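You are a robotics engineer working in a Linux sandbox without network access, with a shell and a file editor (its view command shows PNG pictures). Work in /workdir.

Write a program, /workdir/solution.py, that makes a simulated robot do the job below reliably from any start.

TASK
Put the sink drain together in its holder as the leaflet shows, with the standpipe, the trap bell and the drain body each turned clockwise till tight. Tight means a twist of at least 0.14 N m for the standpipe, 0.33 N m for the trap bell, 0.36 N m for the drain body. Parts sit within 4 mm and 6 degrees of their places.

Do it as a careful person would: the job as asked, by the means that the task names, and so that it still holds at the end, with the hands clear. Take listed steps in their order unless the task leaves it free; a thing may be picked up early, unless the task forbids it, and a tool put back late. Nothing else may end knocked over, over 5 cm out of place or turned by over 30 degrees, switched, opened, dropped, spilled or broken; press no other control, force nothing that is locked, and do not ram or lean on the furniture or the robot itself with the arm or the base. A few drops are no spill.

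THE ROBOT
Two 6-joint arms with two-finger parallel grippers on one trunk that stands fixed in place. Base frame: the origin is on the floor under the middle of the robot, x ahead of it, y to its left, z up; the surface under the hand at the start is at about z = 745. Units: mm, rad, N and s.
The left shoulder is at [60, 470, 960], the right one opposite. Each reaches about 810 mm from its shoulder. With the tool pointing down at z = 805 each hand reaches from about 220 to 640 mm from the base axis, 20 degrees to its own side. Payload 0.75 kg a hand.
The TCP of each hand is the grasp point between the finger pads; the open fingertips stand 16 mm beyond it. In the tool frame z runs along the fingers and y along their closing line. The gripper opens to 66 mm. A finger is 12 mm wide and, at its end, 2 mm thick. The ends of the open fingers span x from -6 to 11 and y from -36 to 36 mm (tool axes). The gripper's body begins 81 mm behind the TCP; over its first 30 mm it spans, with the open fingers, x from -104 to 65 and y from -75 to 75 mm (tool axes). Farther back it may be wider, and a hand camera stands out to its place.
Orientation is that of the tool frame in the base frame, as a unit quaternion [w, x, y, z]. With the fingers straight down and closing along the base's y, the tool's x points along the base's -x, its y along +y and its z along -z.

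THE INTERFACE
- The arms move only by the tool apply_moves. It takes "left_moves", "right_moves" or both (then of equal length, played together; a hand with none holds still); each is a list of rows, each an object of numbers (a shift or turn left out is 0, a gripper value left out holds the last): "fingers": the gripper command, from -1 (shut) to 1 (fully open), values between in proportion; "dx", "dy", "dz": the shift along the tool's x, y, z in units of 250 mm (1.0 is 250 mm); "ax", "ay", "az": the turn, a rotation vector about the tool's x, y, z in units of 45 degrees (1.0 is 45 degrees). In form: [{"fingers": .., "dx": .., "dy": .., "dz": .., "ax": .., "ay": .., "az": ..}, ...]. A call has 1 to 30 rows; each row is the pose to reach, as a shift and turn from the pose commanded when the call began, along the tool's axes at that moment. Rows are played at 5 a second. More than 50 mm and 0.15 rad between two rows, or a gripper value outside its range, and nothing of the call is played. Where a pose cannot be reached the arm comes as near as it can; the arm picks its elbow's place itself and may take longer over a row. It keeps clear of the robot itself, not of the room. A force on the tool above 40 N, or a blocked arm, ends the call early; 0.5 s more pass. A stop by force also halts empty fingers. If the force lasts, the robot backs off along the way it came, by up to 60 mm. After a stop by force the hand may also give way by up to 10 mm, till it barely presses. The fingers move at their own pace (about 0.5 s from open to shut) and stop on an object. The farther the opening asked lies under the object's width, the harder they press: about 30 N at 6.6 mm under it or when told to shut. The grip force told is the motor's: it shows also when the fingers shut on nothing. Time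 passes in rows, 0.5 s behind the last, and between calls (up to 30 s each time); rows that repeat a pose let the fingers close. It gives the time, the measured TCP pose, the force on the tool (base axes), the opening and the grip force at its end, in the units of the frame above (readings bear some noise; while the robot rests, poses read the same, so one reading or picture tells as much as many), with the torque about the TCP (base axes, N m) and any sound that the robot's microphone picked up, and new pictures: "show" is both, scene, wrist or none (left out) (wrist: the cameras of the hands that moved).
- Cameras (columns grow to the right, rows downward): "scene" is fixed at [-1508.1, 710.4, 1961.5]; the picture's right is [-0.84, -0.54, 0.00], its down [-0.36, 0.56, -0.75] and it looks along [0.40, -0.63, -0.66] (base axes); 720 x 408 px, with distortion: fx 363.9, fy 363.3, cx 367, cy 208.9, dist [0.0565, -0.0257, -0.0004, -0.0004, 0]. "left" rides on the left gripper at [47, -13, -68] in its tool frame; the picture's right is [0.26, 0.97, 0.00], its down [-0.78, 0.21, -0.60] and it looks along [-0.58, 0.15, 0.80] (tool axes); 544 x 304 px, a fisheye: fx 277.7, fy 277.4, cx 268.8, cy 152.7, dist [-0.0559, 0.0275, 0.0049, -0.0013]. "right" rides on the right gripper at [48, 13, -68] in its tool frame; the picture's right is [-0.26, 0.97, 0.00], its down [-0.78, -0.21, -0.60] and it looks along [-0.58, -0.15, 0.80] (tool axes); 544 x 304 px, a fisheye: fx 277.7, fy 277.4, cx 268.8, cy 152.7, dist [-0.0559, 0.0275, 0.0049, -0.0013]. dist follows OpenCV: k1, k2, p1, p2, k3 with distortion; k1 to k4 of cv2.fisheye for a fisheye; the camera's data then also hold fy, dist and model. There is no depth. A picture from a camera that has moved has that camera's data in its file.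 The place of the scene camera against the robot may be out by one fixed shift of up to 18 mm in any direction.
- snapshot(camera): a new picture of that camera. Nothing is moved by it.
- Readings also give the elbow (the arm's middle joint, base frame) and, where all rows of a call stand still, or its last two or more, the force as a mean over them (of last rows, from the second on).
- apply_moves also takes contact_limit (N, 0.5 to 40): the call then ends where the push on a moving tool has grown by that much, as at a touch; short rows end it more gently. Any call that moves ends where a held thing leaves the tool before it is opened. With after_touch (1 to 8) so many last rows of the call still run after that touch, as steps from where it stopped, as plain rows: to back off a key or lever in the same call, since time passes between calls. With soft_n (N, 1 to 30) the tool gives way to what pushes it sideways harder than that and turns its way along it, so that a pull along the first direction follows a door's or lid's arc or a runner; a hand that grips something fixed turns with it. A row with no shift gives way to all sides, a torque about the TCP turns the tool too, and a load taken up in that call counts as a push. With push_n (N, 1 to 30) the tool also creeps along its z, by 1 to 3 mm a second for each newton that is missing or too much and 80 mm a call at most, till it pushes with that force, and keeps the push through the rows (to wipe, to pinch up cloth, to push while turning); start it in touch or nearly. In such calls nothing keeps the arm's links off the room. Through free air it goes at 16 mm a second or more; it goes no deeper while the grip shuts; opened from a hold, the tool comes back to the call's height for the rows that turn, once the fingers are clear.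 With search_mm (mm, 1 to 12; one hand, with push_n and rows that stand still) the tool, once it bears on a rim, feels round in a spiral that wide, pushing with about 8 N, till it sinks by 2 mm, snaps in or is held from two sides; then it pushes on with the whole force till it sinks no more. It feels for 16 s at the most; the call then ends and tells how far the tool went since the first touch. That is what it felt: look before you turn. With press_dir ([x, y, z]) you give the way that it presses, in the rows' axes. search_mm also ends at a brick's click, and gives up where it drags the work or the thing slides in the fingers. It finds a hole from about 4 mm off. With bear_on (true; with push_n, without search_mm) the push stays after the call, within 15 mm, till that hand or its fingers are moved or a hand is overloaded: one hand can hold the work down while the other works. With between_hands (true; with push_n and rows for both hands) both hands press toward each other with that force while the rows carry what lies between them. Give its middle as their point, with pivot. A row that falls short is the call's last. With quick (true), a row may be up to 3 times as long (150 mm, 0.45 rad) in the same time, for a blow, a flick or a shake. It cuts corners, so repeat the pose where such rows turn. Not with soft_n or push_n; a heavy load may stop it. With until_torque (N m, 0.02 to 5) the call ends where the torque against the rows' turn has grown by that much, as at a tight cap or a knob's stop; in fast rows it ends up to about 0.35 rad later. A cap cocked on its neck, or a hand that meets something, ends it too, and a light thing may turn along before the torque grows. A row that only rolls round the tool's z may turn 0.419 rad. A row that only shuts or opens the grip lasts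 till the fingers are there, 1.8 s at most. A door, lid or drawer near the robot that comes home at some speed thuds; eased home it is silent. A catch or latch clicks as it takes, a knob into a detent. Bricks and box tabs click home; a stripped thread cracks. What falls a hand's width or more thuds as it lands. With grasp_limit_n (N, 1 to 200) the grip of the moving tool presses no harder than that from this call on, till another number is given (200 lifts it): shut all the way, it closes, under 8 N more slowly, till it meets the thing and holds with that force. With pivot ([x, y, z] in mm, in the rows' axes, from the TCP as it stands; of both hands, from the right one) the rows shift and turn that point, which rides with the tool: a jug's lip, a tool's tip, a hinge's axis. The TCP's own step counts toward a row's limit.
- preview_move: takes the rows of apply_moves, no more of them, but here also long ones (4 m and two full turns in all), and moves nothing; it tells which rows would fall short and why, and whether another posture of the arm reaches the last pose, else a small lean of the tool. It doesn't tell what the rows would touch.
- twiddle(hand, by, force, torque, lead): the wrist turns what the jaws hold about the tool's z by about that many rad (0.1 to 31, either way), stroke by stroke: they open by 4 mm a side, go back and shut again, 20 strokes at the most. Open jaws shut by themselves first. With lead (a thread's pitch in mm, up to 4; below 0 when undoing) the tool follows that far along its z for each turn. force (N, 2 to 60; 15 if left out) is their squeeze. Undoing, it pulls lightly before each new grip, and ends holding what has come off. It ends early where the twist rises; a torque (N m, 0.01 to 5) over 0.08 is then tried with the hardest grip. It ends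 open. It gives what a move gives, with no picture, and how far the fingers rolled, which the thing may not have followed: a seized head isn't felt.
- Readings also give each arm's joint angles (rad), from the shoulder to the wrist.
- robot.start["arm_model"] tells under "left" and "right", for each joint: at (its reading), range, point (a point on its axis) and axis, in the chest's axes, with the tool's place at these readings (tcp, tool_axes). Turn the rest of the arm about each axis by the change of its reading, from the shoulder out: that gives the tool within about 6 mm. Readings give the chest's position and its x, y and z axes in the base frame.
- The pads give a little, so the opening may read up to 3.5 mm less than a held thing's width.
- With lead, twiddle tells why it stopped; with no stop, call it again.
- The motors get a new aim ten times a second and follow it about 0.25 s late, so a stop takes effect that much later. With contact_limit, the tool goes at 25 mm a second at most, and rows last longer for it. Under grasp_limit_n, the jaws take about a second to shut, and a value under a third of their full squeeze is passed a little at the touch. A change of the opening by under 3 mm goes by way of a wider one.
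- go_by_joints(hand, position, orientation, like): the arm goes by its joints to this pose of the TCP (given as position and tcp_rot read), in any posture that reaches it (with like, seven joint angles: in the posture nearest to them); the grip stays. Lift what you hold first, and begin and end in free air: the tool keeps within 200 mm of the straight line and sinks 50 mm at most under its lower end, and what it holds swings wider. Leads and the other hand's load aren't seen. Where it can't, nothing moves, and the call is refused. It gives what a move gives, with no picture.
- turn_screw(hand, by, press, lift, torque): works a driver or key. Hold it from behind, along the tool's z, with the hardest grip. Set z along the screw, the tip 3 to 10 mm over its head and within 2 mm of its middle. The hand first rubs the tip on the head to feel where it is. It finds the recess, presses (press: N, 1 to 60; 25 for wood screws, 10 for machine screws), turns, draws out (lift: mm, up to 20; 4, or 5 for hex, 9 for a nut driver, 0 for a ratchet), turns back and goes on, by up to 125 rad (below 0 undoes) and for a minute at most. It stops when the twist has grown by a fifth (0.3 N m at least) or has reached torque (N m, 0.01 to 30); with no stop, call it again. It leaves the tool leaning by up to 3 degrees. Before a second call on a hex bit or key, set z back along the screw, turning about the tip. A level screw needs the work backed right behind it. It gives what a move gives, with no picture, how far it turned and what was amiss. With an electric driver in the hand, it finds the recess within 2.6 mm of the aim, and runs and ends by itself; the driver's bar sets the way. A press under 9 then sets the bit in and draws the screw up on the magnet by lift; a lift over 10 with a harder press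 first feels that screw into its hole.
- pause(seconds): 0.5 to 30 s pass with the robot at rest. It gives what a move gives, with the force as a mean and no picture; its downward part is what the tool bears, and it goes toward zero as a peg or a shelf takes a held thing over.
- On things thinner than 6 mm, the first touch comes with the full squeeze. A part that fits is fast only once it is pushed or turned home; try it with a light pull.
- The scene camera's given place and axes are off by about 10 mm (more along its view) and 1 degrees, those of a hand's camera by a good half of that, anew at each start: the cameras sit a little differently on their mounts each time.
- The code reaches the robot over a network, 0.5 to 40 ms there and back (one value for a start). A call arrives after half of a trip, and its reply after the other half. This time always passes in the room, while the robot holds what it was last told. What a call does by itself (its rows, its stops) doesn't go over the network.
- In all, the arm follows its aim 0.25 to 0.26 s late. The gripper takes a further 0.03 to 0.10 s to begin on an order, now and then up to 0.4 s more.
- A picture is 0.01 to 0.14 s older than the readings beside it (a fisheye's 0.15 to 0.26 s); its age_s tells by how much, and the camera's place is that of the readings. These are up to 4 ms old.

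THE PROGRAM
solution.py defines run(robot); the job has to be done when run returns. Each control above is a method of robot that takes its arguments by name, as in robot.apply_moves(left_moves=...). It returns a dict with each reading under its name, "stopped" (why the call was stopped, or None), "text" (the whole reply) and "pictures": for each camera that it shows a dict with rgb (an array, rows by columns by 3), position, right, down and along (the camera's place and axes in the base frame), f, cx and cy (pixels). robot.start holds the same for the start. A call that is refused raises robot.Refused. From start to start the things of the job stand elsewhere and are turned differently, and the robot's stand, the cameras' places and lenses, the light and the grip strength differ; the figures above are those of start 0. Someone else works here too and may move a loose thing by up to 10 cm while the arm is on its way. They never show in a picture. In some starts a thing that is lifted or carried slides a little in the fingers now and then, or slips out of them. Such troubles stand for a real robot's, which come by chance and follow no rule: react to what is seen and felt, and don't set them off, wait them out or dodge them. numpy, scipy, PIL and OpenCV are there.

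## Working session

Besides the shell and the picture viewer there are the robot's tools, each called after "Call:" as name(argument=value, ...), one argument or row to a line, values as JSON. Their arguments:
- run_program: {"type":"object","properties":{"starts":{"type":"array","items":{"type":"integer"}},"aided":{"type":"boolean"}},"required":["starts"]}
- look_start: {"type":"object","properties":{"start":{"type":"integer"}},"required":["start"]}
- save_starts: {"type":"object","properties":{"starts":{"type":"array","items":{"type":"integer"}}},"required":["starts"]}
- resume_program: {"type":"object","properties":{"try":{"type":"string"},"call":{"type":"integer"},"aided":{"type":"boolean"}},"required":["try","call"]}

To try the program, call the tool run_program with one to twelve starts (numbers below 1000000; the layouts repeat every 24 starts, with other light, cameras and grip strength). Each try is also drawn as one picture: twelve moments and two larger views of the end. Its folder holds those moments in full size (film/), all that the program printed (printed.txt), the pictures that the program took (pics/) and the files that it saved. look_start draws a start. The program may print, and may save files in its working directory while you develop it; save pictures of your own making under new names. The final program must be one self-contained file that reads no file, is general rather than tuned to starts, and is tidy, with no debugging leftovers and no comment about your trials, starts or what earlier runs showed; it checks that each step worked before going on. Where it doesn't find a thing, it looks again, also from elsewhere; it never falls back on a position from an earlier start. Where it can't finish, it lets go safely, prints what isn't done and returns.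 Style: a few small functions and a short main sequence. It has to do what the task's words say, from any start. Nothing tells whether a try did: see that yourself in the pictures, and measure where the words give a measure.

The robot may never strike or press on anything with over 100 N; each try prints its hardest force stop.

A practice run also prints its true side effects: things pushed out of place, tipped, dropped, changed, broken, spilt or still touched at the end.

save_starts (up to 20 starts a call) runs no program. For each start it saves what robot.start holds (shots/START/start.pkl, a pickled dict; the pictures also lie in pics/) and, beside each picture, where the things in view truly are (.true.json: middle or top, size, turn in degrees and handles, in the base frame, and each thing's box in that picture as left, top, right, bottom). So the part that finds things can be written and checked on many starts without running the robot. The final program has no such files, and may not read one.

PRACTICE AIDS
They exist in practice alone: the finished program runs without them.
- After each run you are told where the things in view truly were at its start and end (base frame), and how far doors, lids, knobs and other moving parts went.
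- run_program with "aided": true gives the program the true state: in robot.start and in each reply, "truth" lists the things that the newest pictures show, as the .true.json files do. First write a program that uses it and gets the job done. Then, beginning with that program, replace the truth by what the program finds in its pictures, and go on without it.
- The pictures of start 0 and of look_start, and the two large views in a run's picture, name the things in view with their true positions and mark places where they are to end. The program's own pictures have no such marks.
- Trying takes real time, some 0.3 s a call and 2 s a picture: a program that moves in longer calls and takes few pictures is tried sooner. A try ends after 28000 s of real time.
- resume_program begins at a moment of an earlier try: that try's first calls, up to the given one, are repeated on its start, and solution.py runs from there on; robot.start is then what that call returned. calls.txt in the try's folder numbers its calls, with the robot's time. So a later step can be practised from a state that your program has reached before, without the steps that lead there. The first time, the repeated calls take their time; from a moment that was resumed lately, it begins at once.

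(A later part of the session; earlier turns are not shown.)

View /workdir/v/a.png

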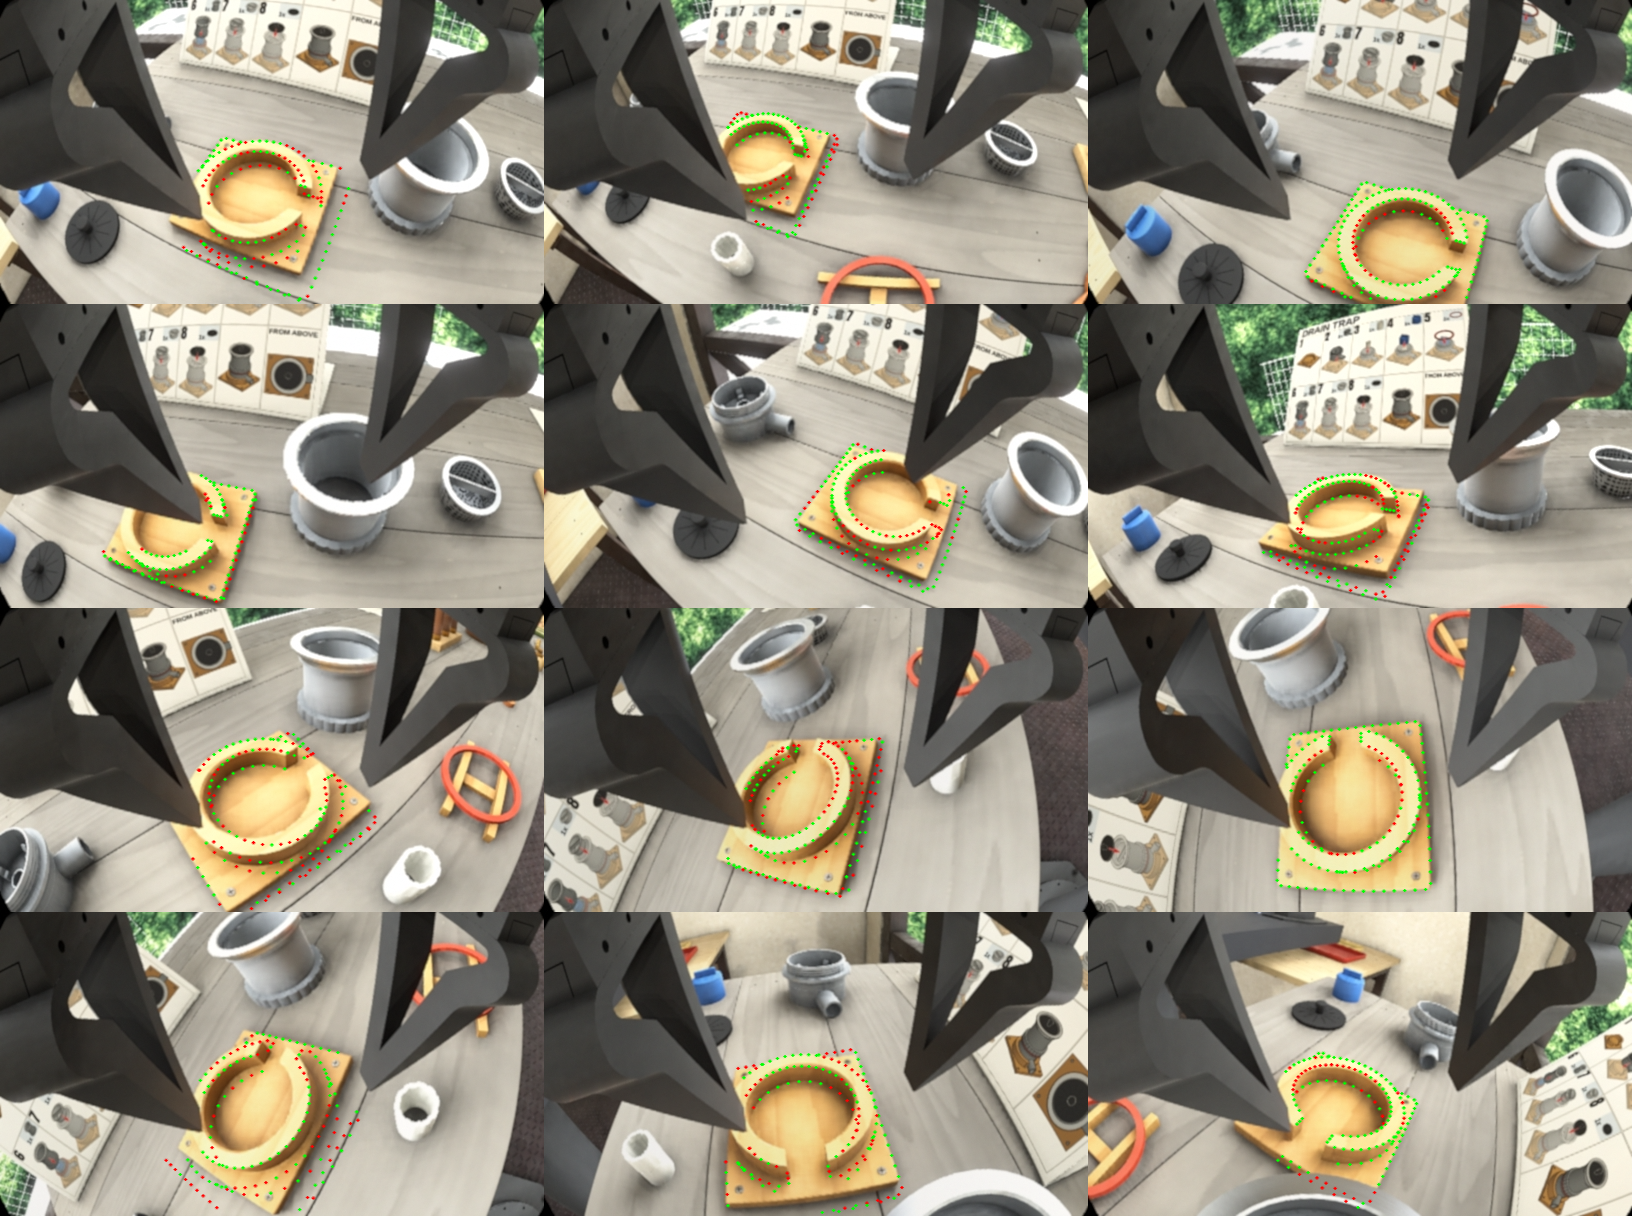

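```bash
cd /workdir; cat src/a_core.py src/c_calib.py
```

```text
"""Assembles the sink drain in its holder with two soft arms, guided by the hand cameras.

Poses are 4 x 4 matrices in the base frame (mm, rad). A part's frame lies in the middle of its
underside, with z up and x along its spout or bar.
"""
from contextlib import suppress
from dataclasses import dataclass
from itertools import chain, product

import cv2
import numpy as np
from numpy import radians as rad
from numpy.linalg import inv, norm
from scipy.optimize import least_squares
from scipy.spatial.distance import cdist
from scipy.spatial.transform import Rotation

TABLE = 745.0  # its height
TRUNK = 130.0  # how far ahead the hands keep of the robot's middle


class Failure(Exception):
    """A step could not be done."""


# ---------------------------------------------------------------- geometry

def rot_z(a):
    return np.array([[np.cos(a), -np.sin(a), 0], [np.sin(a), np.cos(a), 0], [0, 0, 1]])


def rot_y(a):
    return np.array([[np.cos(a), 0, np.sin(a)], [0, 1, 0], [-np.sin(a), 0, np.cos(a)]])


def pose(R=np.eye(3), p=(0, 0, 0)):
    T = np.eye(4)
    T[:3, :3], T[:3, 3] = R, p
    return T


def shift(x=0, y=0, z=0):
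    return pose(p=(x, y, z))


def spin(a):
    return pose(rot_z(a))


def from_vec(v):
    """The pose for a shift and a rotation vector."""
    return pose(cv2.Rodrigues(np.array(v[3:], float))[0], v[:3])


def to_vec(T):
    return np.r_[T[:3, 3], Rotation.from_matrix(T[:3, :3]).as_rotvec()]


def apply(T, points):
    return points @ T[:3, :3].T + T[:3, 3]


def wrap(a):
    return (a + np.pi) % (2 * np.pi) - np.pi


def yaw_of(T):
    return np.arctan2(T[1, 0], T[0, 0])


def tilt_of(T):
    return np.arccos(np.clip(T[2, 2], -1, 1))


def upright(T, z):
    """The pose stood up straight, at a height."""
    return pose(rot_z(yaw_of(T)), [*T[:2, 3], z])


def circling(T, centre, angle, sink=0.0):
    """The poses on the way round the vertical through a point."""
    return [shift(*centre) @ spin(angle * f) @ shift(*-centre) @ shift(z=-sink * f) @ T
            for f in np.linspace(0, 1, int(abs(angle) / .08) + 2)[1:]]


def leaning(heading, lean):
    """The tool's axes with the fingers down, leaning forward toward the heading."""
    return rot_z(heading) @ rot_y(np.pi - lean)


# ---------------------------------------------------------------- arms

class Linkage:
    """An arm's kinematics. Its errors: joint offsets, shoulder place, link lengths, camera mount."""
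    SPREAD = np.r_[rad([.8, .6, .6, 2.5, 2.5, 3.5]), [1.5, 1.5, 2], [.7, .7, .7], [4.5, 4.5, 9], rad([.6, .6, .6])]

    def __init__(self, side, errors=np.zeros(18)):
        self.offsets, self.mount = errors[:6], from_vec(errors[12:])
        self.shoulder = [60, 470 if side == 'left' else -470, 960] + errors[6:9]
        self.upper, self.fore, self.hand = [300, 300, 199.7] + errors[9:12]

    def forward(self, q):
        q = q + self.offsets
        upper = rot_z(q[0]) @ rot_y(q[1])
        fore = upper @ rot_y(q[2])
        R = fore @ rot_z(q[3]) @ rot_y(q[4]) @ rot_z(q[5])
        return pose(R, self.shoulder + upper @ [60, 0, self.upper] + fore[:, 2] * self.fore + R[:, 2] * self.hand)

    def inverse(self, T, spare=0):
        """The joint angles for a tool pose, or None unless it is within reach with so many mm to spare."""
        wrist = T[:3, 3] - self.hand * T[:3, 2] - self.shoulder
        if not 214 + 3 * spare < norm(wrist) < 604.5 - spare:
            return None
        upper, crank = np.hypot(60, self.upper), np.arctan2(60, self.upper)
        bend = np.arccos(min(1, (wrist @ wrist - upper ** 2 - self.fore ** 2) / (2 * upper * self.fore)))
        rise = np.arctan2(norm(wrist[:2]), wrist[2]) - np.angle(upper + self.fore * np.exp(1j * bend))
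        waist = np.arctan2(wrist[1], wrist[0])
        M = (rot_z(waist) @ rot_y(rise + bend)).T @ T[:3, :3]
        q = np.array([waist, rise - crank, bend + crank, np.arctan2(M[1, 2], M[0, 2]),
                      np.arccos(M[2, 2]), np.arctan2(M[2, 1], -M[2, 0])]) - self.offsets
        left = min(2 * (1.2 - q[1]), 1.8 - abs(q[3]), q[4] - .15, 2.18 - q[4], 2.95 - abs(q[5]))
        return q if left > min(spare / 45, .1) else None


class Arm:
    """One arm. It keeps track of its command and of how far beyond its goal each joint must be sent."""
    PLAY = np.array([2.5, 18, 6, 3, 3, 3]) * 1e-3  # half the slack that friction gives each joint
    SAG = np.array([0, 28, 6, 0, 0, 0]) * 1e-3
    LEVER = np.array([600, 600, 350, 200, 200, 60])

    def __init__(self, robot, side):
        self.robot, self.side = robot, side
        self.nominal = self.model = Linkage(side)
        self.signs = np.array([-1, 1, 1, -1, 1, -1]) if side == 'left' else np.ones(6)
        self.read(robot.start)
        self.camera = inv(self.nominal.forward(self.q)) @ camera_pose(robot.start['pictures'][side])
        self.lead = np.array([-self.PLAY, self.PLAY]) - self.SAG
        self.way = np.zeros(6, int)
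        self.grip = self.load = self.held = None  # its grip, the part that it carries and that part's pose in the tool's frame
        self.command, self.goal, self.drifted = self.q, self.q, True
        self.reset()

    @property
    def tool(self):
        return self.model.forward(self.q)

    @property
    def aim(self):
        return self.model.forward(self.goal)

    @property
    def twist(self):
        """The torque with which the hand turns something clockwise."""
        return -np.dot(self.reply[self.side + '_moment'], self.tool[:3, 2])

    def holds(self, spread=3.5):
        """Whether the opening is about that of its grip."""
        return max(.7, self.grip.width - 3.5) < self.width < self.grip.width + spread

    def read(self, reply):
        """Takes in a reply; the joint readings are sharpened by the steadier reading of the tool's pose."""
        self.reply, self.width = reply, reply[self.side + '_gripper_width']
        q = np.delete(reply[self.side + '_joint angles'], 2) * self.signs
        turn = Rotation.from_quat(np.roll(reply[self.side + '_tcp_rot'], -1)).as_matrix()
        back = inv(pose(turn, reply[self.side + '_position']))
        miss = [to_vec(back @ self.nominal.forward(q + d)) / [.15, .15, .15, .001, .001, .001]
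                for d in np.r_[np.zeros((1, 6)), np.eye(6) * .001]]
        J = (miss[1:] - miss[0]).T
        self.q = q - .001 * np.linalg.solve(J.T @ J + np.eye(6), J.T @ miss[0])

    def reset(self):
        """Makes the command known again, by an absolute move to where the arm stands."""
        command = self.q + self.lead.mean(0)
        T = self.nominal.forward(command)
        with suppress(self.robot.Refused):
            self.read(self.robot.go_by_joints(
                hand=self.side, position=T[:3, 3].tolist(), like=np.insert(command * self.signs, 2, 0).tolist(),
                orientation=np.roll(Rotation.from_matrix(T[:3, :3]).as_quat(), 1).tolist()))
            self.command, self.goal, self.drifted = command, self.q, False

    def spaced(self, commands):
        """The commands, with more between them where a step would be too fast."""
        for a, b in zip([self.command, *commands], commands):
            way = [self.nominal.forward(q) for q in np.linspace(a, b, 2 + int(abs(b - a).max() / .15))]
            steps = [to_vec(inv(S) @ T) for S, T in zip(way, way[1:])]
            count = 1 + int(len(steps) * max(max(norm(v[:3]) / 30, norm(v[3:]) / .11) for v in steps))
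            yield from np.linspace(a, b, count + 1)[1:]

    def send(self, commands, width=None, **options):
        """Plays joint commands as rows; tells whether all of them were played."""
        commands = list(self.spaced(commands))
        for first in range(0, len(commands), 30):
            back, rows = inv(self.nominal.forward(self.command)), []
            for q in commands[first:first + 30]:
                step = to_vec(back @ self.nominal.forward(q)) / ([250] * 3 + [np.pi / 4] * 3)
                rows.append(dict(zip(('dx', 'dy', 'dz', 'ax', 'ay', 'az'), step.tolist())))
                if width is not None:
                    rows[-1]['fingers'] = min(1.0, width / 33 - 1)
            self.read(self.robot.apply_moves(**{self.side + '_moves': rows}, **options))
            self.command, cut = q, self.reply['stopped'] or 'out of reach' in self.reply['text']
            if cut:
                log('cut short', self.side, self.reply['stopped'], [k for k in self.reply['text'].split('\n') if 'reach' in k], self.q, commands[0], commands[-1], DEV['robot'].n)
                self.command, self.goal, self.drifted = self.q, self.q, True
            if self.load and not self.holds(np.inf):
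                lost, self.load = self.load, None
                lost.last = upright(self.tool @ self.held, TABLE)[:3, 3]
                raise Failure(f'the {lost.name} has slipped out of the fingers')
            if cut:
                return False
        return True

    def follow(self, goals, free=True, width=None, **options):
        """Moves through joint goals, leading each joint by its friction. In free air it learns that lead."""
        before, commands, moving = self.q, [], np.zeros(6, bool)
        for q in goals:
            go = abs(q - self.goal) * self.LEVER > .5
            self.way, self.goal, moving = np.where(go, q > self.goal, self.way), np.where(go, q, self.goal), moving | go
            commands.append(q + np.where(moving, self.lead[self.way, range(6)], self.lead.mean(0)))
        last = commands[-1]
        commands = [*np.linspace(self.command, commands[0], 4)[1:-1], *commands, last, last]
        if free:  # with no load on their friction, the joints don't creep
            commands += [*np.linspace(last, self.goal + self.lead.mean(0), 4)[1:]]
        done = self.send(commands, width, **options)
        if done and free:
            self.learn(last - self.q, abs(self.q - before), moving & (not self.drifted))
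            self.goal = self.q
        return done

    def learn(self, lead, moved, asked):
        """Notes how far the command led the joints that were asked to move."""
        sign, now, back = 2 * self.way - 1, (self.way, range(6)), (1 - self.way, range(6))
        news = lead - self.lead[now]
        self.lead[now] += news * (asked & ((moved > .001) | (news * sign > 0))) * np.where(moved > .012, 1, .7)
        self.lead[back] = np.where(asked & (moved > .06), lead - 1.8 * self.PLAY * sign, self.lead[back])
        self.lead = np.clip(self.lead, -self.SAG - 2 * self.PLAY - .008, -self.SAG + 2 * self.PLAY + .008)

    def solve(self, T):
        q = self.model.inverse(T)
        if q is None:
            raise Failure(f'the {self.side} arm cannot reach {T[:3, 3].round()}')
        return q

    def swing(self, T, **options):
        """Goes to a pose with all joints turning evenly."""
        return self.trace([T], **options)

    def line(self, T, step=12, **options):
        """Goes to a pose in a straight line, by so many mm a row."""
        start = self.aim
        v = to_vec(inv(start) @ T)
        count = int(max(norm(v[:3]) / step, norm(v[3:]) / .08)) + 1
        return self.trace([start @ from_vec(v * (k + 1) / count) for k in range(count)], **options)

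    def trace(self, poses, **options):
        return self.follow([self.solve(T) for T in poses], **options)

    def settle(self, T, tolerance=.9):
        """Corrects the command in free air till the tool stands at the pose; its height counts half."""
        for k in range(9):
            miss = np.r_[(self.tool - T)[:3, 3] * [1, 1, .5], 60 * to_vec(inv(T) @ self.tool)[3:]]
            if norm(miss) < tolerance + .1 * k:
                break
            self.swing(T)

    def fingers(self, width, **options):
        self.send([self.command] * 3, width, **options)

    def look(self):
        self.send([self.command], show='wrist')
        return View(self, self.reply['pictures'][self.side])



# ---------------------------------------------------------------- calibration

def viewpoint(arm, target, distance, swing=0.0, lean=0.0, roll=0.0, floor=TABLE + 120):
    """A tool pose that shows the target just ahead of the fingertips, as near to the asked one as the arm allows."""
    for share, farther in product((1, .6, .3, 0), range(0, 200, 10)):
        for extra in rad([*range(0, 55, 5), *range(-5, -35, -5)]):
            R = leaning(bearing(arm, target) + share * swing, lean + extra) @ rot_z(roll)
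            T = pose(R, target - R @ ([48, 0, -68] + (distance + farther) * np.array([-.47, 0, .88])))
            if arm.model.inverse(T, 9) is not None:
                if apply(T, hand_points(66))[:, 2].min() > floor:
                    return T
                break
    raise Failure(f'the {arm.side} hand cannot look at {target.round()}')


def parking(arm):
    return pose(leaning(0, 0), [320, arm.model.shoulder[1] * .9, 1030])


def spot_holder(view, guess, reach):
    """Searches round a guess for the wooden holder and fits its pose as this view sees it."""
    grid = np.mgrid[-reach:reach + 1:4, -reach:reach + 1:4, 0:1].reshape(3, -1).T
    ring = view.project(apply(guess, arc(55, 33.5, 16, .5)[:, :3]) + grid[:, None])
    r, g, b = np.moveaxis(sample(view.image, ring), -1, 0)
    wooden = ((r > 1.35 * b + 10) & (g > 1.15 * b) & (r > .98 * g)).mean(1)
    grid, fits = grid[wooden > max(.4, wooden.max() - .3)], []
    for height in (-15, 0, 15) if len(grid) else ():
        points, _, normals = view.outline(HOLDER, shift(*grid.mean(0)) @ guess)
        toward = view.camera[:3, 3] - guess[:3, 3] - grid
        moves = grid + toward * height / toward[:, 2:]
        score = view.agreement(view.project(apply(guess, points) + moves[:, None]), normals).sum(1)
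        T = shift(*moves[score.argmax()]) @ guess
        fits.append(fit(HOLDER, T, [view], [30, 30, 30, .1, .1, .1], spans=(10, 8, 6, 5, 4, 3, 3, 2, 2)))
    return max((f for f in fits if f.count > 90 and f.quality > .65), key=lambda f: f.quality, default=None)


class Calibration:
    """Finds the holder's place and both arms' errors from views of the holder."""
    SLACK = np.diag(np.square([.4, .4, .4, .002, .002, .002]))

    def __init__(self, arms):
        self.arms, self.sightings, self.state = arms, [], np.zeros(39)

    def unpack(self, state):
        errors = state[3:].reshape(2, 18) * Linkage.SPREAD
        models = {arm: Linkage(arm.side, e) for arm, e in zip(self.arms, errors)}
        return models, shift(490 + 100 * state[0], 100 * state[1], TABLE) @ spin(.2 * state[2] - np.pi / 2)

    def misses(self, state):
        models, holder = self.unpack(state)
        misses = [state]
        for view, seen, weight in self.sightings:
            camera = models[view.arm].forward(view.q) @ view.arm.camera @ models[view.arm].mount
            misses.append(weight @ to_vec(inv(camera @ seen) @ holder))
        return np.concatenate(misses)

    def count(self, arm):
        return sum(view.arm is arm for view, *_ in self.sightings)

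    def look(self, arm, distance, angles, aside=(0, 0)):
        """Looks for the holder from one viewpoint, and takes in what is seen."""
        guess = shift(*aside) @ self.unpack(self.state)[1]
        arm.swing(viewpoint(arm, guess[:3, 3] + [0, 0, 20], distance, *rad(angles)))
        view = arm.look()
        found = spot_holder(view, guess, 160 if HOLDER.pose is None else 70 if self.count(arm) < 2 else 20)
        log('holder', arm.side, found and (found.quality, found.count, deg(to_vec(inv(guess) @ found.pose))))
        if found:
            weight = np.linalg.cholesky(inv(2 * inv(found.information) + self.SLACK)).T
            self.sightings.append((view, inv(view.camera) @ found.pose, weight))
            self.state = least_squares(self.misses, self.state, loss='soft_l1', f_scale=2, max_nfev=12).x
            models, HOLDER.pose = self.unpack(self.state)
            for seer in filter(self.count, self.arms):
                seer.model = models[seer]
        return found


VIEWPOINTS = [(250, 0, 30, 0), (200, -60, 10, 0), (200, -35, 22, 60), (190, 0, 0, 110), (190, 0, 25, 80),
              (200, 60, 10, 0), (200, 35, 22, -60), (190, 0, 0, -110), (190, 0, 25, -80)]


def calibrate(arms):
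    """Each hand looks at the holder from many sides, keeping above all parts."""
    calibration = Calibration(arms)
    for arm in arms:
        arm.swing(parking(arm), width=66)
    for arm in arms:
        for aside in (0, 0), (-50, -80), (30, 80), (50, -80), (-50, 80):
            if calibration.look(arm, 300, (0, 5, 0), aside):
                break
        for distance, *angles in VIEWPOINTS:
            calibration.look(arm, distance, angles)
        arm.swing(parking(arm))
        if calibration.count(arm) < 5:
            raise Failure(f'the {arm.side} hand does not find the holder')
    log('calib', HOLDER.pose[:3, 3], np.degrees(yaw_of(HOLDER.pose)), np.std(calibration.misses(calibration.state)[39:]))
```

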